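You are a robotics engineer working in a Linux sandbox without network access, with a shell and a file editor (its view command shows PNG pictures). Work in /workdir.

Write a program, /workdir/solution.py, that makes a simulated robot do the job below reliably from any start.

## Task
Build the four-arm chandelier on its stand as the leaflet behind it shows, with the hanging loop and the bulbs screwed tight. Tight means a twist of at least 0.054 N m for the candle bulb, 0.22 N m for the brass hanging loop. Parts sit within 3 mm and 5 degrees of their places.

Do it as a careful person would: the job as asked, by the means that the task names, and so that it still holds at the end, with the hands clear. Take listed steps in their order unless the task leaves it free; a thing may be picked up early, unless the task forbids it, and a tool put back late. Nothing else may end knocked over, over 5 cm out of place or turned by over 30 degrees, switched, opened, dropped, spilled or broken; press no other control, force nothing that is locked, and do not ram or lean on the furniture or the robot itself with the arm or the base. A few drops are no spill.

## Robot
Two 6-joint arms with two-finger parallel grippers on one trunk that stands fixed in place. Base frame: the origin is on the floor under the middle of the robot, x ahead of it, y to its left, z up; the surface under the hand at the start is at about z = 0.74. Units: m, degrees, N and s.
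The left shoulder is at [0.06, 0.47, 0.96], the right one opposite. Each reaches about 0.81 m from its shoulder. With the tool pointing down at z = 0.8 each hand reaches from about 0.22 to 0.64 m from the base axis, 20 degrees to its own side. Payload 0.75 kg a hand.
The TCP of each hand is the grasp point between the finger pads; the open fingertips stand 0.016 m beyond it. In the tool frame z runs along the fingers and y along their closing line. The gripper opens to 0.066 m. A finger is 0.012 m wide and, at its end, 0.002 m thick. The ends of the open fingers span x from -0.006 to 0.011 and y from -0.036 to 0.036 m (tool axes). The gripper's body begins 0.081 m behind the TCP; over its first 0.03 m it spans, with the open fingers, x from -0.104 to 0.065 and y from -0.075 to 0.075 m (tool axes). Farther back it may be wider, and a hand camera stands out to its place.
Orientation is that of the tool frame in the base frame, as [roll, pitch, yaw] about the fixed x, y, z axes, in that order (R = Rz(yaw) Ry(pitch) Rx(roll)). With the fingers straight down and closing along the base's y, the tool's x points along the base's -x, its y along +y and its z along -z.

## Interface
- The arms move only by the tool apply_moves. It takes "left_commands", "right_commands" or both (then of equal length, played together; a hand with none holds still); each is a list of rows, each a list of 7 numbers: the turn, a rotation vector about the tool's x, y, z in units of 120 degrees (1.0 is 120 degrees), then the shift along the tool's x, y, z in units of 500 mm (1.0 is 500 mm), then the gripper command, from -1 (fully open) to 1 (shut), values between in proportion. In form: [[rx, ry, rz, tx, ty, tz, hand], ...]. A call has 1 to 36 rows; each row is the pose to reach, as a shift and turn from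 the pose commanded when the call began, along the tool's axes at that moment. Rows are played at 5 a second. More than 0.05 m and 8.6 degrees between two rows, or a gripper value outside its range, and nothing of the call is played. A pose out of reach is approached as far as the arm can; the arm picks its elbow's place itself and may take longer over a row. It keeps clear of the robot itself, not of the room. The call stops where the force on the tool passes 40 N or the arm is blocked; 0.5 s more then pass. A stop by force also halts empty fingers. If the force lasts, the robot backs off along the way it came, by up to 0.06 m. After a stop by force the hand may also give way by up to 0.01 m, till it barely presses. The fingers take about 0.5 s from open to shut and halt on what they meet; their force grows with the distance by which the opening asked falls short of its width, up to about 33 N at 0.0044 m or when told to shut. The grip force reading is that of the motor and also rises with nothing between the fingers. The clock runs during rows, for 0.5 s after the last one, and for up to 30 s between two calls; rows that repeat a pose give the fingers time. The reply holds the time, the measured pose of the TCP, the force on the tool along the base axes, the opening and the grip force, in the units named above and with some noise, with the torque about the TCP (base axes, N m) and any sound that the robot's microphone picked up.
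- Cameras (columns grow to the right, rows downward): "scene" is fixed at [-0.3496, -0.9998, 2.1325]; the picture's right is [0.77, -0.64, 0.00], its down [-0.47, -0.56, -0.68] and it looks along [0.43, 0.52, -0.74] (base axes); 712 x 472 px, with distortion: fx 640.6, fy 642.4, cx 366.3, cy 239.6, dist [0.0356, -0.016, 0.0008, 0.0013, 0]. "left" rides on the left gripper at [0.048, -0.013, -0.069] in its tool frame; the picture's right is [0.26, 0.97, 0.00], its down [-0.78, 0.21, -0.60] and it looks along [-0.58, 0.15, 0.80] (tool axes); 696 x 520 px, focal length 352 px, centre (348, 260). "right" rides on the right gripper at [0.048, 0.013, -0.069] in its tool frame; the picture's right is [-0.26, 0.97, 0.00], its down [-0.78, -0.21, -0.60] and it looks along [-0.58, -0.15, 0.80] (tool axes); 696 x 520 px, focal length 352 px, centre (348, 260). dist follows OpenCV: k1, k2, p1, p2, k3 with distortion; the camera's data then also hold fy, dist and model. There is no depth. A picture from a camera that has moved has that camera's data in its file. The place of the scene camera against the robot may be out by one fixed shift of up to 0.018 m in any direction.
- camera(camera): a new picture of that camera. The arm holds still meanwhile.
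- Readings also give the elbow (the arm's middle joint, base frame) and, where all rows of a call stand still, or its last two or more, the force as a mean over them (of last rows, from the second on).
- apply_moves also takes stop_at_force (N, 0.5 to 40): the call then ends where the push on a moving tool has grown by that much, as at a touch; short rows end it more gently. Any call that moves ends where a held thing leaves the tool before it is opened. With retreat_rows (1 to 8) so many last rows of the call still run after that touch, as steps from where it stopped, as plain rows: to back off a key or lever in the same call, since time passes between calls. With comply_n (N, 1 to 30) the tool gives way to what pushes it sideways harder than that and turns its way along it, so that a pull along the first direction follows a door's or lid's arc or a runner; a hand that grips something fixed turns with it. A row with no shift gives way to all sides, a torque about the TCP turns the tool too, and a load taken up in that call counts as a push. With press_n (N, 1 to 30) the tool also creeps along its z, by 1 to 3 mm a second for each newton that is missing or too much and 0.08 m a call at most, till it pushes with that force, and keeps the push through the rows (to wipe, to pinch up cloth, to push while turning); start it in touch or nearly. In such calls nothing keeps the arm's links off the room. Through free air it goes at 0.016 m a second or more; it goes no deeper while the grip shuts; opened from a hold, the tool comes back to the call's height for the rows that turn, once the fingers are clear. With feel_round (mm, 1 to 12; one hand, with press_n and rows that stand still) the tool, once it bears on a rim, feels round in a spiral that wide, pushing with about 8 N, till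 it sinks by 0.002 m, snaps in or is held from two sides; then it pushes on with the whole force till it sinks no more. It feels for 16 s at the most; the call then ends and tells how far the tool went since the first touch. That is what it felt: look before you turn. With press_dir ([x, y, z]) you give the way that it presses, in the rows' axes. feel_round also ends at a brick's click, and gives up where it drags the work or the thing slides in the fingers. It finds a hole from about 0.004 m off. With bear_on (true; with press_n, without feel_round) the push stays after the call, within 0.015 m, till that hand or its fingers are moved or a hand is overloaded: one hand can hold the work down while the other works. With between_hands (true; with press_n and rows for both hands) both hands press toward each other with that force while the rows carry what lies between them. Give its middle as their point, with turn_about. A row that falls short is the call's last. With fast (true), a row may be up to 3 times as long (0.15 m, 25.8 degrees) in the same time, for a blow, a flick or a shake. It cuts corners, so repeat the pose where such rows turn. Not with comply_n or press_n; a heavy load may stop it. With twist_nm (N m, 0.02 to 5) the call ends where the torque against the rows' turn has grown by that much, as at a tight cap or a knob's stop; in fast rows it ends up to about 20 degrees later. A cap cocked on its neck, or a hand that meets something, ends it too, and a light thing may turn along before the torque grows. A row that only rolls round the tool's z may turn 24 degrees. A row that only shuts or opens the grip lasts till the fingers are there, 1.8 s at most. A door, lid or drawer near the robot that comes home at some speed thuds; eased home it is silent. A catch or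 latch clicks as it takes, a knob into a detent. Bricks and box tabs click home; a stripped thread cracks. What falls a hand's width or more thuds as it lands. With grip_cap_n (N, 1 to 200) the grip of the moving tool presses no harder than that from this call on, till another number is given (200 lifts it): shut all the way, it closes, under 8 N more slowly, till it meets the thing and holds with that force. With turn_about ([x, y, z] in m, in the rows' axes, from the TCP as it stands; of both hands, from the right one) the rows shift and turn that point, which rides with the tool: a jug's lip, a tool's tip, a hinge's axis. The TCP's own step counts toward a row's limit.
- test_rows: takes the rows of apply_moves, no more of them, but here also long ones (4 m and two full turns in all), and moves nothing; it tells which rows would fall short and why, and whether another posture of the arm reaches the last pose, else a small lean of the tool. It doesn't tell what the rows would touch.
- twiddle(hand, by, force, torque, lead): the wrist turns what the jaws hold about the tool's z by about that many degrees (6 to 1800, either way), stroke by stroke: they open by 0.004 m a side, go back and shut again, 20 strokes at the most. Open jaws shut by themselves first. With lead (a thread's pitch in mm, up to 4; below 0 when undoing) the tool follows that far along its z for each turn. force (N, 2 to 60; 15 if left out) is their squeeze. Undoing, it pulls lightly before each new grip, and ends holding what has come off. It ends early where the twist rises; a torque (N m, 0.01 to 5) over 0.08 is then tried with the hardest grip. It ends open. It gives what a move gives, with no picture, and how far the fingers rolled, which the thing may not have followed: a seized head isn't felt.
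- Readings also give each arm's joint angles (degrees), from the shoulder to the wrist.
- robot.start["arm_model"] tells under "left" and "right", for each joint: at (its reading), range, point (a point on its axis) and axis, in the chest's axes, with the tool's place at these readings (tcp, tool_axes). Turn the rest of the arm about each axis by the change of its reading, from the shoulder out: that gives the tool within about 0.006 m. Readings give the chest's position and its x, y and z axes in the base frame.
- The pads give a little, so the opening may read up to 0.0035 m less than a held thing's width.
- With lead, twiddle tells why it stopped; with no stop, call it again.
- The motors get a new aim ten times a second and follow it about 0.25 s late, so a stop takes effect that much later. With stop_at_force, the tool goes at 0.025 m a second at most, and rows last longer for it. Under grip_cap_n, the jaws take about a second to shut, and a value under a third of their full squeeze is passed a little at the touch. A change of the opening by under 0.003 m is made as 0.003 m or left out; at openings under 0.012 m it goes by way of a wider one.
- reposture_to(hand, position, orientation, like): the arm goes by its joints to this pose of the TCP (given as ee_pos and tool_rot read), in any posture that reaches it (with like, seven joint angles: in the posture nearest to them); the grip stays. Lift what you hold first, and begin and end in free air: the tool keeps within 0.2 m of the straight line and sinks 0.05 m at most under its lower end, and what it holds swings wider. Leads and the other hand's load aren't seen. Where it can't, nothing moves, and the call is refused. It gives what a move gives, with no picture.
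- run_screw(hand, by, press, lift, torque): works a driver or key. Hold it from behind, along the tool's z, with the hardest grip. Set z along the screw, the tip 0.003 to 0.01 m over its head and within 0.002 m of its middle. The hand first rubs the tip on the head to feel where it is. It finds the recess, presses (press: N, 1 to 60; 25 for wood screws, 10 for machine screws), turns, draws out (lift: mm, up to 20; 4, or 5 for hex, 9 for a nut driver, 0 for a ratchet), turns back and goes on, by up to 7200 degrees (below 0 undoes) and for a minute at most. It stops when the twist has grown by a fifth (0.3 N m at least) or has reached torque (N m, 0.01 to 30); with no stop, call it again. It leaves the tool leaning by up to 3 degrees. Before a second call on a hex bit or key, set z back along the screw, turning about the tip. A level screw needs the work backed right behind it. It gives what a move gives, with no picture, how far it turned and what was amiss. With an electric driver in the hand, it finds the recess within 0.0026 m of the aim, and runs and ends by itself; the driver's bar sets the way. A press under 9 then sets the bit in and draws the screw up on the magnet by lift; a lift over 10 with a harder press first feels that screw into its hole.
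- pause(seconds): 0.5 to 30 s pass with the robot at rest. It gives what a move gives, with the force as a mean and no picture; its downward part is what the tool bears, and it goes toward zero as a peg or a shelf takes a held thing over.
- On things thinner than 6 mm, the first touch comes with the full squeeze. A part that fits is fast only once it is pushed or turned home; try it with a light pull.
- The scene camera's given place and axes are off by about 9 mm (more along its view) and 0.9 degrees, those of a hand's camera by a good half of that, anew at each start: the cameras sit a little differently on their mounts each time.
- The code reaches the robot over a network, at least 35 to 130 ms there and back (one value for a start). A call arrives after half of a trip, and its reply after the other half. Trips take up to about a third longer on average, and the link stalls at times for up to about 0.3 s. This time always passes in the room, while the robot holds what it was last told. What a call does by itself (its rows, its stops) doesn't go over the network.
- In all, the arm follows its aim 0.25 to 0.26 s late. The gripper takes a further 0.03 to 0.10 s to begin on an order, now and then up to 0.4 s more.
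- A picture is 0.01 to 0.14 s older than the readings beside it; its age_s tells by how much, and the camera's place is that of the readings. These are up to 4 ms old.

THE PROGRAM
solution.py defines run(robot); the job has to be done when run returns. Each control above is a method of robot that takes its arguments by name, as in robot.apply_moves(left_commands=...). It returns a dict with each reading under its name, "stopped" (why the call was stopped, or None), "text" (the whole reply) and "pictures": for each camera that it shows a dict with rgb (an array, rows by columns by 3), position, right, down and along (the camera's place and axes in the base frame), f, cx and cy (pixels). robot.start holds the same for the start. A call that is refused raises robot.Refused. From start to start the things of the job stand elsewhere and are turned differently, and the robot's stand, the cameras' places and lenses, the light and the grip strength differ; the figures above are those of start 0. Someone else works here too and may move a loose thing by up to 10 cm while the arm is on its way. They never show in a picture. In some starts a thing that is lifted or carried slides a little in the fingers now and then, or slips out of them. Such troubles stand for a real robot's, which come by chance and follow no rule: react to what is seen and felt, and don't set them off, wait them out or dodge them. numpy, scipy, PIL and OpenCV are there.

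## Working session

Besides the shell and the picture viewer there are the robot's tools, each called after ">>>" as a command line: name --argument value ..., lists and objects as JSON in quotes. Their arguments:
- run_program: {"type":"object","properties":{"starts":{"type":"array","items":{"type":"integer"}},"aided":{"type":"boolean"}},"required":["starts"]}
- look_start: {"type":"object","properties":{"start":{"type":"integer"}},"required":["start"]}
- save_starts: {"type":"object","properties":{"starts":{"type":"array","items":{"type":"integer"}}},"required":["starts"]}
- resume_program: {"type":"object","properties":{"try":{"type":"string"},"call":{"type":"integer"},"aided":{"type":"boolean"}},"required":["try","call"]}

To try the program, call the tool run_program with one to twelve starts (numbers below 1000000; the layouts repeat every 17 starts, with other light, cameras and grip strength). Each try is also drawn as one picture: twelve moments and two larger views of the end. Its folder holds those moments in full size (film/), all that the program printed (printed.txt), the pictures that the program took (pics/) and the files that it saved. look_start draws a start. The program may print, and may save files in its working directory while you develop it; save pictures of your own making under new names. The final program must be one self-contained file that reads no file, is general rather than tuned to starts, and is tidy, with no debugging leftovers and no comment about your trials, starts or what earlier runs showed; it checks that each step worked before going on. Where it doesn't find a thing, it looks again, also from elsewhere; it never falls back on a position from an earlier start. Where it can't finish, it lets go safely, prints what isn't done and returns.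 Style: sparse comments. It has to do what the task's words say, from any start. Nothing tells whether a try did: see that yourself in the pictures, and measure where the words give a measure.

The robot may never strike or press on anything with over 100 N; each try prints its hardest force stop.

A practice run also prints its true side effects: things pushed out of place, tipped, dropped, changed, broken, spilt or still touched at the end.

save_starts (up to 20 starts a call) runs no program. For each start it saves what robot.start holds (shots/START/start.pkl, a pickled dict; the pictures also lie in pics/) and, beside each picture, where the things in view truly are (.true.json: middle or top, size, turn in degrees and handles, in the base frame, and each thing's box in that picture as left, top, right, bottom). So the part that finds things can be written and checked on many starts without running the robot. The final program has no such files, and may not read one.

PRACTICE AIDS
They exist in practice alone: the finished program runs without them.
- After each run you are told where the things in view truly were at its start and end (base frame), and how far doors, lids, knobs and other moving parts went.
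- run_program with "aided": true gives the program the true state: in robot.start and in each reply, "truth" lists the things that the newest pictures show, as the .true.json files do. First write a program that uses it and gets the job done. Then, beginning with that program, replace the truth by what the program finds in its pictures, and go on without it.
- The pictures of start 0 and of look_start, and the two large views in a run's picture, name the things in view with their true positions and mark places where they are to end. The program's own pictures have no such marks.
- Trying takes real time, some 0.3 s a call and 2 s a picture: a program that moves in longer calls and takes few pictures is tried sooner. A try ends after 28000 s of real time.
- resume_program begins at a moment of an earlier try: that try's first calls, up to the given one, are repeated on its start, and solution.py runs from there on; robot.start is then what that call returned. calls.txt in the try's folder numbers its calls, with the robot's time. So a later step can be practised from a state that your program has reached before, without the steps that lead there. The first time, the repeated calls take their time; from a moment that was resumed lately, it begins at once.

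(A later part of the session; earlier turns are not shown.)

```bash
cd /workdir; ls; wc -l dev/*.py; cat dev/mk.sh; cat tmp/e.py; ls runs | tail -30; df -h . | tail -1
```

```text
__pycache__
bak
dev
pics
runs
shots
solution.py
start0
tmp
   113 dev/ba.py
    44 dev/base0.py
    31 dev/base1.py
    85 dev/devrun.py
    27 dev/devtools.py
     4 dev/ed.py
    98 dev/fake.py
    64 dev/fit.py
    14 dev/lg.py
    35 dev/lib.py
    18 dev/mont.py
    23 dev/replay.py
    84 dev/s00_head.py
   201 dev/s10_solids.py
    64 dev/s15_parts.py
    48 dev/s20_kin.py
    95 dev/s30_pic.py
   370 dev/s40_world.py
   324 dev/s50_find.py
   151 dev/s60_hand.py
   222 dev/s70_plan.py
   394 dev/s80_job.py
   354 dev/s85_job.py
    57 dev/shapes_dev.py
  2920 total
#!/bin/bash
cd /workdir; cat dev/s[0-9][0-9]_*.py > solution.py
if [ -n "$1" ]; then cat dev/devtools.py dev/devrun.py $1 >> solution.py; fi
python -m py_compile solution.py
def run(robot):
    global TAP
    TAP=Tap(robot);job=Job(TAP);h=job.right;h.anchor()
    T=upright('right',np.array([.53,-.25,1.0]))
    h.follow(paced(h,np.linspace(h.q,inverse('right',T),20)));T=h.command
    out=unit((T[:3,3]-SHOULDER['right'])*[1,1,0]);side=np.cross(UP,out)
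    def go(d,tag):
        h.play([shifted(h.command,d)]);note(tag,(h.command[:3,3]-T[:3,3])*1000+0j,twist_between(h.command,forward('right',h.q)),inverse('right',h.command)-h.q+0j)
    for k in range(14): go(-UP*.002,'dn')
    for k in range(4): go(UP*.028,'UP');go(-UP*.028,'DN')
    for k in range(4): go(UP*0,'still')
    for k in range(12): go(side*.0015,'side')
    for k in range(3): go(-side*.018,'BACK');go(side*.018,'SIDE')
    for k in range(12): go(out*.0015,'out')
    for k in range(3): go(-out*.018,'IN');go(out*.018,'OUT')
    TAP.save()
017_start0
018_start0
019_start0
020_start0
021_start0
021_start1
021_start13
021_start14
021_start15
021_start2
021_start3
021_start4
021_start5
021_start6
021_start7
021_start9
022_start0
023_start1
023_start10
023_start11
023_start12
023_start16
023_start2
023_start3
023_start4
023_start5
023_start6
023_start7
023_start8
024_start2
/dev/vda        252G  6.3G   75G   8% /
```

```bash
cd /workdir; cat dev/devrun.py; cat dev/s85_job.py
```

```text
import pickle,time,os,sys,traceback
class Tap:
    """dev: records calls"""
    def __init__(s,robot): s.r=robot;s.start=robot.start;s.log=[];s.n=0;s.Refused=robot.Refused;s.t=robot.start.get('t',0);s.pic=0;s.truth=None
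    def __getattr__(s,name):
        if name.startswith('__'): raise AttributeError(name)
        f=getattr(s.r,name)
        def call(**kw):
            s.n+=1
            try: r=f(**kw)
            except s.Refused as e: note('REFUSED',name,str(e)[:300]);raise
            s.t=r.get('t',s.t)
            q={k:v for k,v in r.items() if k!='pictures'}
            q['pictures']={c:{k:v for k,v in p.items() if k!='rgb'} for c,p in r.get('pictures',{}).items()}
            if r.get('stopped') or 'as far as the arm' in r['text']: note('STOP',name,{k:v for k,v in kw.items() if 'commands' not in k},r.get('stopped'),'|',r['text'][:230].replace('\n',' '))
            if r.get('sound'): note('SOUND',r['sound'])
            s.log.append((s.n,name,kw,q));return r
        return call
    def save(s): pickle.dump(s.log,open('log.pkl','wb'))
def fm(w):
    if isinstance(w,np.ndarray): return str(w.real.round(2) if w.dtype==complex else (w/U6).round(1) if w.shape==(6,) else w.round(4))
    return f'{w:.4f}' if isinstance(w,float) else str(w)
TAP=None
def note(*w):
    with open("log.txt","a") as f: print(f"[{TAP.t:4.0f} #{TAP.n}]",*map(fm,w),file=f)
_print=print
def print(*w,**k):
    if 'file' not in k and TAP: note('PRINT',*w)
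    if 'file' in k or not str(w[0]).startswith('Trying'): _print(*w,**k)
def show(t,T=None):
    sd=np.sqrt(np.diag(t.belief.cov)[t.ids])/U6
    return f"{t.kind} {(t.value[:3,3]*1000).round(1)} {(turn_vector(t.value[:3,:3])/DEG).round(1) if T is None else (twist_between(T,t.value)/U6).round(1)} sd {sd.round(1)}"
class _P(pickle.Pickler):
    def persistent_id(s,o): return 'robot' if isinstance(o,Tap) else ('shape',next(k for k,v in SHAPES.items() if v is o)) if isinstance(o,Shape) and o is not FINGERTIP else None
class _U(pickle.Unpickler):
    def persistent_load(s,p): return s.robot if p=='robot' else SHAPES[p[1]]
    def find_class(s,m,n): return globals()[n] if n in globals() and not m.startswith(('numpy','scipy','builtins')) else super().find_class(m,n)
def checkpoint(robot,state,name):
    sys.modules.setdefault(World.__module__,type(sys)('m')).__dict__.update(globals())
    with open(f'cp_{robot.n}.pkl','wb') as f: _P(f).dump((robot.n,state))
    note('CHECKPOINT',name)
def restore(robot,path):
    with open(path,'rb') as f:
        u=_U(f);u.robot=robot;robot.n,state=u.load();return state
_look,_absorb=Hand.look,World.absorb
def look(self):
    v=_look(self);v.n=TAP.n;return v
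Hand.look=look
def absorb(self,view,hint=None):
    if SNAP and not hasattr(view,'outlines'):
        sys.modules.setdefault(World.__module__,type(sys)('m')).__dict__.update(globals())
        with open(f'b_{view.n}.pkl','wb') as f: _P(f).dump((self,view.hand,view.q,view.width,cv2.imencode('.png',view.rgb)[1],view.f,view.centre))
    _absorb(self,view,hint)
    cv2.imwrite(f'v_{view.n}.jpg',drawn(view),[1,88])
    if VERBOSE: note('   look',view.n,view.hand.side,fmt({t:s for t,s in view.support.items() if len(view.outlines[t])>25}))
World.absorb=absorb
SNAP=VERBOSE=True
RESUME=None
STOP_AFTER=None
class Enough(Exception): pass
class DevJob(Job):
    def mount(self,kind):
        if STOP_AFTER and STOP_AFTER(self,kind): raise Enough
        checkpoint(TAP,self,f'mount {kind} {self.count(kind)}');super().mount(kind)
    def bring_body(self):
        checkpoint(TAP,self,'body');super().bring_body()
    def make_room(self):
        checkpoint(TAP,self,'room');super().make_room();self.prepared=True
    def find(self,views,points):
        before=[p for p in self.world.parts if not p.known]
        super().find(views,points)
        for p in before: note('found' if p.known else 'MISSING',p.kind,*([p.pose()[:3,3],'lean',round(float(lean(p.pose())),1),'yaw',round(float(heading(p.pose()[:,0]))),'score',round(float(p.score),2)] if p.known else []))
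def run(robot):
    global TAP
    TAP=Tap(robot);job=restore(TAP,RESUME) if RESUME else DevJob(TAP)
    try:
        try:
            if not getattr(job,'prepared',0): job.prepare()
            job.assemble()
        except (Trouble,robot.Refused) as trouble:
            print(f"Giving up: {trouble}.")
        checkpoint(TAP,job,'end');job.finish()
    except Enough: pass
    except Exception: traceback.print_exc(file=sys.stdout)
    TAP.save();note('cpu',time.process_time())


class Job(Handling):
    """Decides what to do next, from where the parts are."""

    def __init__(self, robot):
        super().__init__(robot)
        self.fitted, self.berth, self.seats, self.faults = {}, None, {}, []
        arms = [part for part in self.world.parts if part.kind == "arm"]
        for kind, (point, top) in SEATS.items():
            T, entry = pose(np.array(point) * MM), (top - point[2]) * MM
            if kind == "arm":
                self.seats[kind] = [Place(self.body, pose(R=rz(a)) @ T, entry, True) for a in (0, 90, 180, 270)]
            else:
                self.seats[kind] = [Place(parent, T, entry, True) for parent in (arms if point[0] else [self.body])]

    def loose(self):
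        return [part for part in self.world.things(self.tray, self.body) if part not in self.fitted]

    def ghosts(self, kind):
        """The chandelier as it will be when parts of this kind are fitted, and the way of the body to its berth."""
        B, found = self.body.pose(), []
        bodies = [B]
        if self.berth is not None:
            found = [("body", pose(point)) for point in np.linspace(B[:3, 3], self.berth, 5)]
            bodies = [pose(self.berth, rz(a) @ B[:3, :3]) for a in (0, 45)]
        for B, name in product(bodies, list(SEATS)[:list(SEATS).index(kind) + 1]):
            for k, seat in enumerate(self.seats[name]):
                found.append((name, B @ (seat.T if seat.parent is self.body else self.seats["arm"][k].T @ seat.T)))
        return found

    def spots(self, part, room, rest):
        """Free places where a part can rest for a while, upright or not, and how cramped they are."""
        step = 0.045 if rest or part.kind == "arm" else 0.0225
        points = np.vstack([grid((-0.135, -0.36), (0.14, 0.3), step),
                            grid((-0.14, -0.52), (0.09, -0.425), step) + UP * (TABLE - TRAY)])
        R = rests(part.kind)[rest]
        low = pose(-UP * (part.shape.hull @ R[2]).min() - R @ part.shape.middle * [1, 1, 0], R) if rest else np.eye(4)
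        T = (pose(points)[:, None] @ twins("pan")[::3 if rest else 24] @ low).reshape(-1, 4, 4)
        X = apply(self.tray.pose() @ T, part.shape.studs)
        places = [Place(self.tray, t) for t in T[np.ptp(self.world.ground(X), axis=1) == 0]]
        if part.kind == "bulb" and not rest:
            places += [Place(self.tray, pose((x * MM, -0.3353, 0)), 14.5 * MM) for x in COLUMNS]
        if part.kind == "arm" and not rest:
            places = [Place(self.tray, pose((x * MM, 0.36, 0), rz(-90)), 17 * MM) for x in COLUMNS]
        T, entries = np.array([place.pose() for place in places]), np.array([place.entry for place in places])
        column = np.hstack([apply(T, part.shape.studs) + UP * h for h in (3 * MM, 0.04)])
        gaps = room.gap(column + np.outer(entries, UP)[:, None], 0.0)
        bare = self.room(room.hand, without=self.world.parts, snug=[]).gap(column + UP * 2 * MM, 4 * MM) > 0
        cost = 1 - ramp(gaps, 0.008, 0.025) + (entries == 0) * (part.kind == "bulb") * 1.5
        good = (gaps > 0.008) & (bare | (entries > 0)) & (norm(T[:, :3, 3] - part.pose()[:3, 3]) > 0.015)
        return [place for place, ok in zip(places, good) if ok], cost[good]

    def direct(self, hand, part, holds, widths, seats):
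        room = self.room(hand, without=[part], snug=[self.body, *self.fitted])
        costs, ways = room.puts(part.kind, holds, widths, seats)
        return costs.min(1), [partial(self.fit, hand, *ways[k]) for k in costs.argmin(1)]

    def wanted(self, hand, part, seats):
        """What it costs to fit a part with each of its grips."""
        holds, widths = grips(part.kind)
        cost = unease(part.kind, holds)
        easy = cost < 1.5
        if seats:
            cost[easy] = self.direct(hand, part, holds[easy], widths[easy], seats)[0]
        return np.where(easy, cost, np.inf)

    def relay(self, hand, part, holds, widths, seats, rest=0, any_grip=False):
        """Putting a part down where it can be taken better: by the right hand, or an arm by the left."""
        kind, taker = part.kind, self.left if part.kind == "arm" else self.right
        later = self.room(taker, without=[part], snug=[], ghosts=self.ghosts(kind))
        now = self.room(hand, without=[part], snug=[])
        spots, cramped = self.spots(part, later, rest)
        wanted = self.wanted(self.right, part, seats)
        if kind == "arm":
            wanted = passes(kind, *grips(kind), wanted)[0].min((1, 2))
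        if any_grip:
            wanted = np.minimum(wanted, 1 + (lean(grips(kind)[0] @ pose(R=DOWN)) / 45).clip(0, 2) ** 2)
        usable = np.isfinite(wanted)
        best, moves = np.full(len(holds), np.inf), [None] * len(holds)
        if not spots or not usable.any():
            return best, moves

        def costs(chosen, collide):
            places = [spots[k] for k in chosen]
            T = np.array([place.pose() for place in places])
            takes = later.takes(kind, *(a[usable] for a in grips(kind)), T, collide)[0].min(2) + wanted[usable]
            puts, ways = now.puts(kind, holds, widths, places, collide)
            value = takes.min(1) + cramped[chosen] + norm(T[:, :3, 3] - part.pose()[:3, 3])
            return puts.reshape(len(holds), len(places), -1) + value[:, None], ways

        centres = np.array([spot.pose()[:3, 3] for spot in spots])
        rough = np.concatenate([costs(k, False)[0].min((0, 2)) for k in np.array_split(range(len(spots)), len(spots) // 10 + 1)])
        rough += 2 * (1 - ramp(norm(centres - (self.body.pose()[:3, 3] if self.berth is None else self.berth)), 0.14, 0.24))
        for count in range(16):
            if np.isinf(rough.min()) or count >= 3 and best.min() < 1.5 + count / 4:
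                break
            k = rough.argmin()
            rough += 0.5 * (norm(centres - centres[k]) < 0.04)
            rough[k] = np.inf
            cost, ways = costs([k], True)
            for i in np.flatnonzero(cost.min((1, 2)) < best):
                best[i], moves[i] = cost[i].min(), partial(self.put, hand, *ways[cost[i].argmin()])
        return best, moves

    def handover(self, hand, part, holds, widths, seats):
        wanted = self.wanted(self.right, part, seats)
        if hand is self.right:
            wanted = passes(part.kind, *grips(part.kind), wanted)[0].min((1, 2)) + 2
            wanted = np.minimum(wanted, self.wanted(self.left, part, seats))
        costs, G = passes(part.kind, holds, widths, wanted)
        return costs.min((1, 2)), [partial(self.meet, hand, cost.ravel(), G.reshape(-1, 4, 4), seats) for cost in costs]

    def choose(self, part, offers, seats):
        """The cheapest next move; offers give for each hand the costs, holds and widths that are to be had."""
        tiers = [(0, self.direct), (2 if part.kind == "arm" else 7, self.handover)] if seats else []
        tiers += [(6 if part.kind == "arm" else 3, self.relay), (8, partial(self.relay, any_grip=True))]
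        tiers += [(9, partial(self.relay, rest=k, any_grip=True)) for k in range(1, len(rests(part.kind)))]
        tiers.sort(key=lambda tier: tier[0])
        best = (np.inf, None, None, None)
        for (toll, tier), (hand, (costs, holds, widths)) in product(tiers, offers.items()):
            k = np.flatnonzero(costs + toll + 0.5 < best[0])
            if len(k):
                onward, moves = tier(hand, part, holds[k], widths[k], seats)
                total = costs[k] + onward + toll
                if total.min() < best[0]:
                    best = total.min(), hand, k[total.argmin()], moves[total.argmin()]
        return best

    def fetch(self, parts, seats, hands=None):
        """Picks up that one of the parts which is easiest to take on from there; False if none can be."""
        best = (np.inf,)
        for part in sorted(parts, key=lambda part: norm(part.middle() - self.body.middle())):
            (holds, widths), offers, poses = grips(part.kind), {}, {}
            for hand in hands or self.hands[::-1]:
                room = self.room(hand, snug=[part], partner=bool(hand.partner.load))
                costs, G = room.takes(part.kind, holds, widths, levelled(part.kind, part.pose()))
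                offers[hand], poses[hand] = (costs.min(1), holds, widths), G[np.arange(len(G)), costs.argmin(1)]
            cost, hand, k, move = self.choose(part, offers, seats)
            if cost < best[0]:
                best = cost, hand, part, poses[hand][k], widths[k]
                note("plan", part.kind, hand.side, "cost", cost, "take", offers[hand][0][k], "grip", k, move.func.__name__)
            if best[0] < (4 if part.kind == "arm" else 2.5):
                break
        if np.isfinite(best[0]):
            self.pick(*best[1:])
        return np.isfinite(best[0])

    def deliver(self, hand, seats):
        part = hand.load
        offer = np.zeros(1), inv(part.value)[None], np.array([hand.load_width + 1.5 * MM])
        hand.tries += 1
        cost, _, _, move = self.choose(part, {hand: offer}, seats if hand.tries <= 4 else [])
        note("deliver", part.kind, hand.side, cost, move and move.func.__name__)
        if move is None or hand.tries > 6:
            self.set_down(hand)
            raise Trouble(f"the {part.kind} cannot be brought to its place as it is held")
        move()

    def fit(self, hand, place, twin, drop):
        part = hand.load
        if not self.put(hand, place, twin, drop):
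            if part.kind == "arm":
                raise Trouble("the arm does not go home")
            self.faults.append(f"a {part.kind} does not go home")
        self.fitted[part] = place

    def meet(self, giver, costs, G, seats):
        """Holds the load out where the other hand can take it, and has it taken."""
        part, taker, count = giver.load, giver.partner, 3000
        chosen = np.argsort(costs)[:min(8, np.isfinite(costs).sum())]
        tilts = self.rng.normal(size=(count, 3)) * [1, 1, 0] * self.rng.choice([0.05, 0.3, 1.5], (count, 1))
        R = Rotation.from_rotvec(tilts).as_matrix() @ rz(self.rng.uniform(0, 360, count))
        T = pose(self.rng.uniform((0.28, -0.1, 0.84), (0.5, 0.25, 1.0), (count, 3)) - R @ part.shape.middle, R)
        total, picks = 4 * (T[:, 2, 3] - TRAY) + lean(T) / 60, np.arange(count)
        for collide in (False, True):
            P, Q = T[picks] @ inv(part.value), T[picks, None] @ G[chosen]
            cost = total[picks] + self.room(giver).effort([P, backed(P, 0.04)], giver.width + SPARE, 0.0, collide)
            slopes = np.where(lean(Q @ pose(R=DOWN)) < 75, costs[chosen], np.inf)
            cost += self.room(taker, without=[part]).effort([Q, backed(Q, 0.05)], OPEN, slopes, collide).min(1)
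            cost += 3 * (1 - ramp(self.room(giver).gap(apply(T[picks], part.shape.studs), 0.0), 0.01, 0.025))
            picks, least = picks[np.argsort(cost)[:150]], cost.min()
        note("meet", least, T[picks[0], :3, 3], lean(T[picks[0]]))
        if np.isinf(least):
            raise Trouble("the hands cannot meet")
        self.travel(giver, T[picks[0]] @ inv(part.value))
        self.watch(giver)
        if not self.fetch([part], seats, [taker]):
            raise Trouble(f"the other hand cannot take the {part.kind}")

    def holder(self):
        return next((hand for hand in self.hands if hand.load), None)

    def persist(self, step, done, attempts):
        """Repeats a step until its aim is reached."""
        for _ in range(attempts):
            try:
                if not self.body.known:
                    self.seek(["body"])
                if self.body.known and not done():
                    step()
                elif self.body.known:
                    return True
            except Trouble as trouble:
                print(f"Trying again: {trouble}.")
        return self.body.known and done()

    def set_aside(self, part):
        start = part.pose()[:3, 3]

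        def step():
            if not part.known:
                self.seek([part.kind])
            elif self.holder():
                self.deliver(self.holder(), [])
            elif not self.fetch([part], []):
                raise Trouble(f"the {part.kind} cannot be moved out of the way")

        self.persist(step, lambda: part.known and not self.holder() and norm(part.pose()[:3, 3] - start) > 0.012, 5)
        if self.holder():
            self.set_down(self.holder())

    def stretch(self, points):
        """How hard it is for the right hand to stand upright over sockets at these points."""
        points = points * [1, 1, 0] + UP * (TRAY + 0.225)
        return ((45 - self.right.joints_for(upright("right", points))[..., 2]).clip(0) / 10) ** 2

    def sockets(self):
        return np.array([apply(self.body.pose() @ seat.T, SOCKET) for seat in self.seats["arm"]])

    def in_the_way(self, part, goals):
        start, X = self.body.pose()[:3, 3], apply(part.pose(), part.shape.studs)[:, None] * [1, 1, 0] + UP * TRAY
        along = np.clip(((X - start) * (goals - start)).sum(-1) / norm(goals - start).clip(MM) ** 2, 0, 1)
        return norm(X - start - along[..., None] * (goals - start)).min(0) < 0.076 + 0.014

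    def choose_berth(self):
        start = self.body.pose()[:3, 3]
        goals = apply(self.tray.pose(), grid((-0.118, -0.19), (0.06, 0.1)))
        outward = unit((goals - SHOULDER["right"]) * [1, 1, 0])
        pegs = self.room(self.right, without=self.world.parts, snug=[])
        cost = np.where(pegs.gap(goals[:, None] + Lathe.ring(60) * 0.081 + UP * 5 * MM, 2 * MM) > 0, 0, np.inf)
        cost += self.stretch(goals + 0.105 * outward) + 3 * norm(goals - start)
        cost += ((0.076 - self.world.tray_edge(goals)[0]).clip(0) / 0.02) ** 2
        for part in self.loose():
            crowding = 1 - ramp(norm((goals - part.middle())[:, :2]), 0.12, 0.22)
            cost += 0.4 * np.maximum(self.in_the_way(part, goals), crowding)
        note("berth", goals[cost.argmin()], "from", start, "cost", cost.min())
        return goals[cost.argmin()]

    def bring_body(self):
        """Slides the body, too heavy to lift, to where the right hand reaches straight down to all four sockets."""
        self.berth = self.choose_berth()
        for part in self.loose() * 2:
            if part.known and self.in_the_way(part, self.berth[None])[0]:
                self.set_aside(part)
        B, berth, self.berth = self.body.pose(), self.berth, None
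        angle = wrap(heading(berth - SHOULDER["right"]) + 45 - heading(B[:, 0]), 90)
        motion, best = np.r_[berth - B[:3, 3], UP * angle * DEG], (np.inf,)

        def moved(T, share):
            return nudged(B, motion * share) @ inv(B) @ T

        for hand, share in product(self.hands, (1, 0.5)):
            cost, G = self.room(hand, snug=[self.body]).takes("body", *grips("body"), B)
            stages = [moved(G, share * k / 4) for k in (1, 2, 3, 4)]
            cost = self.room(hand, without=[self.body]).effort(stages + [backed(stages[3], 0.03)], 0.02, cost + 8 * (1 - share))
            best = min(best, (cost.min(), hand, G.reshape(-1, 4, 4)[cost.argmin()], share), key=lambda entry: entry[0])
        if np.isinf(best[0]):
            raise Trouble("the body cannot be reached")
        _, hand, G, share = best
        note("drag", best[0], hand.side, lean(G @ pose(R=DOWN)), "turn", angle, "yaw to be", heading(B[:, 0]) + angle)
        self.grasp(hand, self.body, G, grips("body")[1][0])
        B = pose(self.body.pose()[:3, 3])
        path = [moved(hand.pose(), s) for s in np.linspace(0, share, int(norm(motion[:3]) / 0.006 + abs(angle) / 4) + 2)]
        if hand.follow(hand.joints_for(np.array(path[1:])), learn=False):
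            lag = (path[-1] - hand.pose())[:3, 3] * [1, 1, 0]
            note("lag", lag)
            hand.play([shifted(hand.command, lag * min(0.8, 0.015 / norm(lag).clip(MM)) * k / 3) for k in (1, 2, 3, 3)])
        self.body.put(pose(self.body.pose()[:3, 3] * [1, 1, 0] + UP * TRAY), spread(3, 3))
        self.let_go(hand)
        self.body.lose()

    def make_room(self):
        """Moves away the parts that could not be picked up from under or beside the growing chandelier."""
        for part in sorted(self.loose(), key=lambda part: norm(part.middle() - self.body.middle())):
            if part.known and part.kind != "arm" and norm((part.middle() - self.body.middle())[:2]) < 0.25:
                ghosts = self.ghosts(part.kind)
                T = levelled(part.kind, part.pose())
                others = [other for other in self.loose() if list(SEATS).index(other.kind) < list(SEATS).index(part.kind)]
                costs = [self.room(hand, without=others, snug=[part], ghosts=ghosts).takes(part.kind, *grips(part.kind), T)[0]
                         for hand in self.hands]
                column = np.vstack([apply(T, part.shape.studs) + UP * h for h in (0.02, 0.05)])
                gap = self.room(self.right, without=self.world.things(), snug=[], ghosts=ghosts).gap(column, 0.0)
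                note("room", part.kind, np.min(costs), gap)
                if np.min(costs) > 2 or gap < 0.008:
                    self.set_aside(part)

    def mount(self, kind):
        seats = [seat for seat in self.seats[kind] if seat not in self.fitted.values()]
        parts = [part for part in self.loose() if part.kind == kind]
        if self.holder():
            self.deliver(self.holder(), seats if self.holder().load.kind == kind else [])
        elif not parts:
            self.seek([kind])
        elif not self.fetch(parts, seats):
            gaps = {other: min(norm(other.middle() - part.middle()) for part in parts)
                    for other in self.loose() if other.kind not in (kind, "arm")}
            if min(gaps.values(), default=1) < 0.1:
                self.set_aside(min(gaps, key=gaps.get))
            for part in parts:
                part.lose()
            raise Trouble(f"no {kind} can be picked up")

    def count(self, kind):
        return sum(part.kind == kind for part in self.fitted)

    def prepare(self):
        if not self.tray.known:
            self.survey()
        self.seek(list(COUNTS))
        holders = apply(self.tray.pose(), np.array([(x * MM, 0.36, 0) for x in COLUMNS]))
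        for part in self.loose():
            if part.kind == "arm" and lean(part.pose()) < 30 and norm(holders - part.pose()[:3, 3]).min() > 0.012:
                self.set_aside(part)
        if not self.persist(self.bring_body, lambda: self.stretch(self.sockets()).max() < 3, 6):
            raise Trouble("the body cannot be brought within reach")
        self.make_room()

    def assemble(self):
        for kind in SEATS:
            for count in range(COUNTS[kind]):
                if not self.persist(partial(self.mount, kind), lambda: self.count(kind) > count, 14):
                    raise Trouble(f"the next {kind} cannot be fitted")

    def finish(self):
        for hand in sorted(self.hands, key=lambda hand: hand.load is None):
            for step in (partial(self.deliver, seats=[]), self.set_down, self.park):
                try:
                    if hand.load or step == self.park:
                        step(hand)
                except Trouble as trouble:
                    print(f"While clearing away: {trouble}.")
        self.faults += [f"{COUNTS[kind] - self.count(kind)} x {kind} not fitted" for kind in SEATS if self.count(kind) < COUNTS[kind]]
        print("Not done: " + "; ".join(self.faults) + "." if self.faults else "The chandelier is built.")


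def run(robot):
    job = Job(robot)
    try:
        job.prepare()
        job.assemble()
    except (Trouble, robot.Refused) as trouble:
        print(f"Giving up: {trouble}.")
    job.finish()
```

```bash
cd /workdir; cat dev/s80_job.py
```

```text
# ---------------------------------------------------------------- the job

# In the leaflet's order: where a part rests in the frame of the body or an arm, and the height of its guide's top.
SEATS = {"arm": ((29, 0, 64.4), 87.3), "plate": ((0, 0, 87.7), 193), "baluster": ((0, 0, 99.7), 193),
         "bead": ((0, 0, 151.7), 193), "loop": ((0, 0, 189.4), 193), "pan": ((91.1, 0, 38.4), 83.4),
         "sleeve": ((91.1, 0, 41.3), 83.4), "bulb": ((91.1, 0, 70.9), 83.4)}
THREAD = 7.8 * MM
SQUEEZE = {"bulb": 15}
# Degrees run in briskly, degrees a step from there on, the rise of the twist that ends a stroke, and the reading
# at which a part is tight with room for the wrist's friction.
TWISTS = {"loop": (1700, 5, 0.12, 0.38), "bulb": (980, 2.5, 0.06, 0.17)}
# An arm goes in with its socket high and against the outer wall of its slot: the other way round it wedges.
PITCH, OUTWARD = 1.5, 0.8 * MM
# Places of the tool with their yaw and tilt, from which the whole tray and the table round it are seen.
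SURVEY = {"left": [((0.42, 0.40, 1.04), -80, -5), ((0.30, 0.30, 1.05), 0, -5), ((0.46, 0.30, 1.04), 10, 0),
                   ((0.36, 0.12, 1.03), 60, -10), ((0.42, 0.10, 1.02), -20, 10), ((0.30, 0.05, 1.04), -10, -5)],
          "right": [((0.42, -0.50, 1.04), 80, -8), ((0.30, -0.42, 1.05), -5, -5), ((0.48, -0.40, 1.04), 0, 0),
                    ((0.40, -0.22, 1.03), -65, -10), ((0.45, -0.16, 1.02), 20, 12), ((0.30, -0.13, 1.05), 10, -5)]}


def note(*words):
    pass


def upright(side, points):
    """Poses of the tool that point straight down and face away from the shoulder."""
    return pose(points, rz(heading(points - SHOULDER[side])) @ DOWN)


def grid(low, high, step=5 * MM):
    return np.mgrid[low[0]:high[0]:step, low[1]:high[1]:step, 0:1].reshape(3, -1).T


class Eyes:
    """Moves the hands through free air and keeps the world up to date."""

    def __init__(self, robot):
        self.world = World()
        self.body, self.tray = self.world.body, self.world.tray
        self.left, self.right = self.hands = [Hand(robot, self.world.belief, side) for side in SHOULDER]
        self.left.partner, self.right.partner = self.right, self.left
        self.rng = np.random.default_rng(0)
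        self.home = {h: upright(h.side, np.array([0.25, -0.42 * MIRROR[h.side], 1.06])) for h in self.hands}

    def room(self, hand, **options):
        return Room(self.world, hand, **options)

    def travel(self, hand, T):
        if not hand.partner.load and T is not self.home[hand]:
            self.park(hand.partner)
        if not hand.exact:
            hand.anchor()
        goal = hand.joints_for(T)
        path = self.room(hand, partner=True).route(goal)
        if path is None:
            self.withdraw(hand)
            path = self.room(hand, partner=True).route(goal)
        if path is None or not hand.follow(path):
            hand.shunned.append(goal)
            self.withdraw(hand)
            raise Trouble("the way is blocked")
        self.feel(hand)

    def park(self, hand):
        if norm(twist_between(hand.pose(), self.home[hand])[:3]) > 0.05:
            self.travel(hand, self.home[hand])

    def withdraw(self, hand):
        """Backs out of a tight place along the freest straight line."""
        T = hand.pose()
        inward = unit((SHOULDER[hand.side] - T[:3, 3]) * [1, 1, 0])
        ways = unit(np.array([-T[:3, 2], UP - T[:3, 2], UP, inward / 2 - T[:3, 2], inward + UP, inward, -T[:3, 0], T[:3, 0]]))
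        steps = np.vstack([ways * length for length in (0.05, 0.03, 0.012)])
        q = hand.joints_for(shifted(T, steps[:, None] * np.linspace(0.1, 1, 8)[:, None]))
        gaps = self.room(hand, partner=True).gap(*hand.balls(q, hand.width, hand.load))
        cost = ((1 - gaps / 0.008).clip(0) ** 2).max(1) - 15 * gaps[:, -1] + np.arange(len(steps)) * 0.04
        hand.slide(shifted(T, steps[(cost + np.minimum(strain(q).max(1) / 5, 9)).argmin()]), 0.015, learn=False)

    def feel(self, hand):
        if hand.load and hand.width < hand.load_width - 4 * MM:
            part, hand.load = hand.load, None
            part.lose()
            hand.jaws(min(hand.load_width + SPARE, OPEN))
            raise Trouble(f"the {part.kind} slipped out of the fingers")

    def viewpoints(self, point, distances=(0.25, 0.33)):
        """Hands and poses from which a point is seen, each from another side."""
        turns = (rz(np.arange(0, 360, 20))[:, None] @ ry(np.arange(-30, 16, 15)) @ DOWN).reshape(-1, 3, 3)
        options, costs, sights = [], [], []
        for hand, distance in product(self.hands, distances):
            if not hand.load:
                sight = turns @ unit(np.array([-0.42, -0.11 * MIRROR[hand.side], 0.9]))
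                T = pose(point - sight * distance - turns @ hand.mount[:3, 3], turns)
                room = self.room(hand, partner=bool(hand.partner.load))
                blocked = room.gap(point - sight[:, None] * np.linspace(0.06, distance, 20)[:, None], 0.0) < 0.01
                costs.append(room.effort([T], OPEN, blocked + 3 * distance + 2 * norm(T[:, :3, 3] - hand.pose()[:3, 3])))
                options += [(hand, t) for t in T]
                sights.append(sight)
        costs, sights = np.concatenate(costs), np.vstack(sights)
        costs += self.rng.random(len(costs)) * 0.3
        while np.isfinite(costs.min()):
            best = costs.argmin()
            yield options[best]
            costs += 3 * ramp(sights @ sights[best], 0.8, 1)

    def view_from(self, hand, T):
        hand.asked = OPEN
        self.travel(hand, T)
        return hand.look()

    def find(self, views, points):
        """Looks for all parts that are not known; what is found shows better where the cameras were."""
        known = None
        for _ in range(3):
            if known != self.world.things():
                known = self.world.things()
                for view in views:
                    self.world.absorb(view)
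                Finder(self.world, views).find(self.world.parts, points)

    def survey(self, jitter=0.0):
        views = {hand: [] for hand in self.hands}
        for hand in self.hands:
            for point, yaw, tilt in SURVEY[hand.side]:
                stray = self.rng.normal(size=3) * jitter
                T = pose(point + stray * [0.03, 0.03, 0], rz(yaw + 25 * stray[2]) @ ry(-tilt) @ DOWN)
                if not hand.load and self.room(hand).effort([T[None]], OPEN)[0] < 4:
                    views[hand].append(self.view_from(hand, T))
        ordered = [view for pair in zip_longest(*views.values()) for view in pair if view]
        if not self.tray.known:
            self.tray.put(pose((0.48, -0.07, TRAY)), spread((50, 40, 0.01), (0.001, 0.001, 1.5)))
            for hand in self.hands:
                hand.cast = colour_cast(views[hand])
            for view in ordered:
                self.world.absorb(view, tray_hint(view, self.tray))
        self.find(ordered, apply(self.tray.pose(), grid((-0.21, -0.56), (0.29, 0.5))))

    def seek(self, kinds):
        """Looks for the parts of these kinds that are not known: round their last places, then everywhere."""
        def missing():
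            return [part for part in self.world.parts if not part.known and part.kind in kinds]

        for part in missing():
            for reach in (0.12, 0.2):
                if not part.known and part.last is not None:
                    point = part.last * [1, 1, 0] + UP * (TRAY + 0.02)
                    views = [self.view_from(*option) for option in islice(self.viewpoints(point), 3)]
                    self.find(views, point + grid((-reach, -reach), (reach, reach)))
            part.confirmed = part.known
        for _ in range(2):
            if missing():
                self.survey(1.0)


class Handling(Eyes):
    """Takes parts and puts them down, watching each step."""

    def grasp(self, hand, part, G, width):
        hold, giver = inv(part.pose()) @ G, part.parent if part.parent in self.hands else None
        hand.asked = min(width + SPARE, OPEN)
        self.travel(hand, backed(G, 0.045))
        plays = [spread(1, 1.5), spread(4, 5)] if giver else [spread((1.5, 1.5, 0), (0, 0, 2)), spread((8, 8, 0), (0, 0, 10))]
        support = self.world.spot(hand.look(), part, plays)
        moved, G = twist_between(G, part.pose() @ hold), part.pose() @ hold
        note("grasp", part.kind, "support", support, "moved", moved)
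        if giver:
            self.feel(giver)
        elif support < (0.25 if part.confirmed else 0.4):
            part.lose()
            raise Trouble(f"the {part.kind} is not where it was")
        if norm(moved[:3]) > 8 * MM:
            raise Trouble(f"the {part.kind} has moved")
        if norm(twist_between(hand.pose(), backed(G, 0.045))[:3]) > 4 * MM:
            hand.slide(backed(G, 0.03))
        hand.slide(backed(G, 0.009), 0.012)
        miss = hand.settle(G, 0.8 * MM, way=G[:3, 2])
        if miss < 5 * MM:
            hand.jaws(0, grip_cap_n=SQUEEZE.get(part.kind, 200))
        note("shut", miss, "width", hand.width, "for", width)
        if miss >= 5 * MM or not -4.5 * MM < hand.width - width < 2 * MM:
            hand.shunned.append(hand.q)
            hand.jaws(min(width + SPARE, OPEN))
            self.withdraw(hand)
            if not giver:
                part.lose()
            raise Trouble(f"the {part.kind} was not gripped well")
        lag = (inv(hand.pose()) @ G)[:3, 3] * [1, 0, 1]
        part.put(shifted(inv(hold), lag), spread(0.1, 0.1), hand)
        part.loosen(spread((1, 0.25, 1), (0.7, 1.5, 1.5)), np.zeros(3))
        hand.load, hand.load_width, hand.tries, part.confirmed = part, hand.width, 0, False
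        if giver:
            self.let_go(giver)
            self.park(giver)

    def pick(self, hand, part, G, width):
        from_ground = part.parent not in self.hands
        self.grasp(hand, part, G, width)
        if from_ground:
            hand.slide(shifted(hand.pose(), UP * LIFT), 0.007)
        self.watch(hand)

    def watch(self, hand):
        """Finds how the load lies in the fingers, also after it has slid."""
        self.feel(hand)
        part, before, view = hand.load, hand.load.value, hand.look()
        plays = [spread((0.4, 0.05, 0.4), (0.2, 0.8, 0.6)), spread((3, 0.3, 4), (1, 8, 5)), spread((4, 0.5, 5), (8, 30, 25))]
        support = self.world.spot(view, part, plays, np.zeros(3))
        note("watch", part.kind, support, twist_between(before, part.value))
        if support < 0.2:
            part.value = before
            self.set_down(hand)
            raise Trouble(f"the {part.kind} is not recognised in the fingers")
        return view

    def locate(self, view):
        """Follows the chandelier if it has been pushed; False if it is not to be seen near its place."""
        witnesses = [part for part in self.world.things() if part.kind == "arm" and part.parent is self.body] or [self.body]
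        plays = [spread((3, 3, 0), (0, 0, 4)), spread((12, 12, 0), (0, 0, 15))]
        note("locate", view.agreement(witnesses))
        return view.agreement(witnesses) > 0.45 or self.world.spot(view, self.body, plays, witnesses=witnesses) >= UNSEEN

    def sight(self, hand, place):
        """Looks at the load and at where it is to go."""
        before = hand.load.value
        if place.final:
            self.body.loosen(spread((0.3, 0.3, 0), (0, 0, 0.4)))
        view = self.watch(hand)
        if place.final and not self.locate(view):
            self.body.lose()
            raise Trouble("the body is not where it was")
        if norm(twist_between(before, hand.load.value) / spread(8, 8)) > 1:
            raise Trouble(f"the {hand.load.kind} has slid in the fingers")

    def let_go(self, hand):
        hand.load, hand.asked, hand.way = None, min(hand.load_width + SPARE + 2 * MM, OPEN), np.zeros(6)
        hand.follow([hand.q] * 3, learn=False)
        self.withdraw(hand)

    def set_down(self, hand):
        """Lowers a load, however it lies in the fingers, onto the freest spot within reach."""
        part, room = hand.load, self.room(hand, snug=[], partner=True)
        studs = apply(part.value, part.shape.studs)
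        turns = pose(R=rz(np.arange(0, 360, 45))[:, None] @ ry(np.array([-45, 0, 45])) @ DOWN).reshape(-1, 4, 4)
        X = apply(turns, np.vstack([studs, UP * 0.018]))
        feet = np.c_[X[..., :2].mean(1), X[..., 2].min(1) - 3 * MM]
        T = shifted(turns, apply(self.tray.pose(), grid((-0.12, -0.36), (0.13, 0.3), 0.04))[:, None] - feet)
        cost = 6 * (1 - ramp(room.gap(apply(T, studs), 0.0), 0, 0.025)) + 30 * (X[..., 2].mean(1) - feet[:, 2])
        cost = room.effort([T, shifted(T, UP * 0.04)], hand.width + SPARE, cost + norm(T[..., :3, 3] - hand.pose()[:3, 3]))
        note("set down", part.kind, cost.min())
        if np.isfinite(cost.min()):
            T = T.reshape(-1, 4, 4)[cost.argmin()]
            self.travel(hand, shifted(T, UP * 0.04))
            hand.slide(shifted(T, -4 * MM * UP), learn=False, stop_at_force=20)
        part.attach(None)
        part.lose()
        self.let_go(hand)

    def put(self, hand, place, twin, drop):
        """Puts the load in a place and sees that it is there, taking hold again if it has not gone home."""
        part, place = hand.load, Place(place.parent, place.T @ twin, place.entry, place.final)
        self.travel(hand, place.tool(part, place.entry + HOVER))
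        self.sight(hand, place)
        hold, width = inv(part.value), hand.load_width + 1.5 * MM
        for attempt in range(3):
            if attempt:
                costs, G = self.room(hand).takes(part.kind, hold[None], np.array([width]), part.pose(), False)
                self.grasp(hand, part, G[0, costs.argmin()], width)
            if place.entry:
                self.insert(hand, place)
            else:
                hand.slide(place.tool(part, 4 * MM))
            hand.slide(place.tool(part, drop - 3 * MM), 7 * MM, learn=False)
            self.feel(hand)
            note("down", part.kind, "height", place.height(part), "drop", drop)
            rest, firm = place.T, True
            if place.final and part.kind in SCREWS:
                firm = self.screw(hand, place)
                rest = place.T @ pose(-UP * THREAD, rz(heading(place.pose()[:3, :3].T @ hand.pose()[:3, 0])))
                self.body.loosen(spread((2, 2, 0), (0, 0, 4)))
            part.put(rest, spread(0.1, 0.1), place.parent)
            self.let_go(hand)
            if not self.rests(hand, part, place):
                part.lose()
                raise Trouble(f"the {part.kind} is not where it was put")
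            if firm and (part.value - rest)[2, 3] < (2.5 * MM if place.entry else np.inf):
                return True
        return False

    def insert(self, hand, place):
        """Tries until the load is seen to be on its guide, and an arm to be home."""
        part, arm = hand.load, hand.load.kind == "arm"
        probe = max(place.entry - (0.007 if arm else 0.011), -0.005)
        for attempt in range(10):
            if place.height(part) > place.entry:
                hand.slide(place.tool(part, place.entry + 8 * MM, PITCH * arm))
                self.sight(hand, place)
                aside = place.pose()[:3, 0] * OUTWARD * arm + rz(137 * attempt) @ [MM * (attempt > 1), 0, 0]
                above = shifted(place.tool(part, place.entry + 3 * MM, PITCH * arm), aside)
                miss = hand.settle(above, 0.35 * MM, tip=part.value[:3, 3])
                hand.slide(shifted(hand.pose(), UP * (probe - place.height(part))), 3.5 * MM, learn=False)
                note("probe", part.kind, attempt, "miss", miss, "depth", place.entry - place.height(part),
                     "off", (inv(place.pose()) @ part.pose())[:2, 3], "w", hand.width - hand.load_width)
            if self.seat(hand, place) if arm else self.sunk(hand, place)[0] > min(4 * MM, place.entry / 2):
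                return
            hand.slide(shifted(hand.pose(), UP * (place.entry + HOVER - place.height(part))), learn=False)
            part.loosen(spread((1, 0.3, 1.5), (0.7, 3, 2)), np.zeros(3))
            if place.final:
                place.parent.loosen(spread(0.4, 0.2))
        hand.shunned.append(hand.q)
        if place.final:
            self.body.lose()
        raise Trouble(f"the {part.kind} does not go on")

    def seat(self, hand, place):
        """Pushes an arm down step by step, lifting its socket where it droops."""
        pitch = PITCH
        for _ in range(7):
            depth, droop = self.sunk(hand, place)
            if not 2.5 * MM < depth < place.entry - 1.8 * MM:
                return depth > 2.5 * MM
            pitch = min(pitch + max(droop, 0), 6)
            height = max(place.entry - depth - 0.01, -3 * MM)
            hand.slide(shifted(place.tool(hand.load, height, pitch), place.pose()[:3, 0] * OUTWARD), 4 * MM, learn=False)
        return False

    def sunk(self, hand, place):
        """How far the load is on its guide and how it droops; pressed, it gives way in the fingers."""
        self.feel(hand)
        belief, part = self.world.belief, hand.load
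        before = belief.state()
        belief.blur(hand.ids[18:], spread(1, 0.3))
        support = self.world.spot(hand.look(), part, [spread((1, 0.3, 1.5), (3, 3, 2)), spread((3, 1, 4), (8, 8, 6))], np.zeros(3))
        depth, droop = place.entry - place.height(part), (place.pose() - part.pose())[2, 0] / DEG
        note("sunk", part.kind, support, "depth", depth, "droop", droop, "off", (inv(place.pose()) @ part.pose())[:2, 3], "w", hand.width - hand.load_width)
        belief.restore(before)
        return depth, droop

    def rests(self, hand, part, place):
        """Whether a part that was let go is seen at its place, or higher up on its guide."""
        rest, views = part.value, self.viewpoints(part.middle(), (0.16, 0.22))
        plays = [spread((0.5, 0.5, 4), (1, 1, 2)), spread((2, 2, 8), (4, 4, 20))]
        if not place.entry:
            plays = [spread((1, 1, 0.3), (1, 1, 4)), spread((6, 6, 0.5), (2, 2, 20))]
        for attempt in range(3):
            view = self.view_from(*next(views)) if attempt else hand.look()
            part.put(rest, spread(0.1, 0.1), place.parent)
            support = self.world.spot(view, part, plays)
            miss = apply(part.value, part.shape.middle) - apply(rest, part.shape.middle)
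            note("rests", part.kind, attempt, support, twist_between(rest, part.value))
            if support > 0.38 and (not place.entry or norm(miss[:2]) < 4 * MM and miss[2] > -4 * MM):
                return True
            if place.final:
                self.locate(view)
        return False

    def screw(self, hand, place):
        """Turns the load tight: a first stroke about the thread's axis, then strokes of the wrist alone."""
        part = hand.load
        brisk, step, rise, tight = TWISTS[part.kind]
        angles = np.arange(8, 310, 8)
        sinking = -UP * (2 * MM + angles[:, None] / 360 * SCREWS[part.kind])
        path = hand.joints_for(shifted(spun(hand.pose(), place.pose()[:3, 3], -angles), sinking))
        path = path[np.cumsum(np.isinf(strain(path))) == 0]
        hand.follow(path, learn=False)
        self.feel(hand)
        turned, wide = 8.0 * len(path), max(hand.load_width + 0.016, 0.05)
        hand.jaws(wide)
        level = grips(part.kind)[0][unease(part.kind, grips(part.kind)[0]).argmin()][2, 3] - THREAD / 2
        axis = pose(place.pose()[:3, 3], rz(heading(-hand.pose()[:, 0]))) @ pose(UP * level, DOWN)
        hand.settle(axis, 0.7 * MM)
        for stroke in range(18):
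            roll = MIRROR[hand.side] * hand.q[5]
            back = 180 * ((roll + 165) // 180) if part.kind == "loop" else roll + 155
            hand.roll(-back)
            hand.jaws(0, grip_cap_n=SQUEEZE.get(part.kind, 200))
            if abs(hand.width - hand.load_width) > 4 * MM:
                note("regrip width", hand.width)
                break
            start, angle = hand.q[5], 158 - roll + back
            fast = np.clip(brisk - turned, 0, angle)
            free = all(hand.roll(span, pace, twist_nm=rise) for span, pace in ((fast, 20), (angle - fast, step)) if span > 1)
            turned += abs(hand.q[5] - start)
            note("stroke", stroke, "turned", turned, "twist", hand.twist, "free", free, "z", hand.pose()[2, 3])
            readings = [hand.twist]
            while (not free or readings[-1] > 0.7 * tight) and abs(hand.q[5]) < 165 and len(readings) < 12:
                hand.roll(step, rest=3)
                readings.append(hand.twist)
                note("  step", hand.twist, "lag", inverse(hand.side, hand.command)[5] - hand.q[5], "q5", hand.q[5], hand.width, hand.pose()[:3, 3])
                if np.mean(readings[-2:]) > tight:
                    return True
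            hand.jaws(wide)
        return False
```

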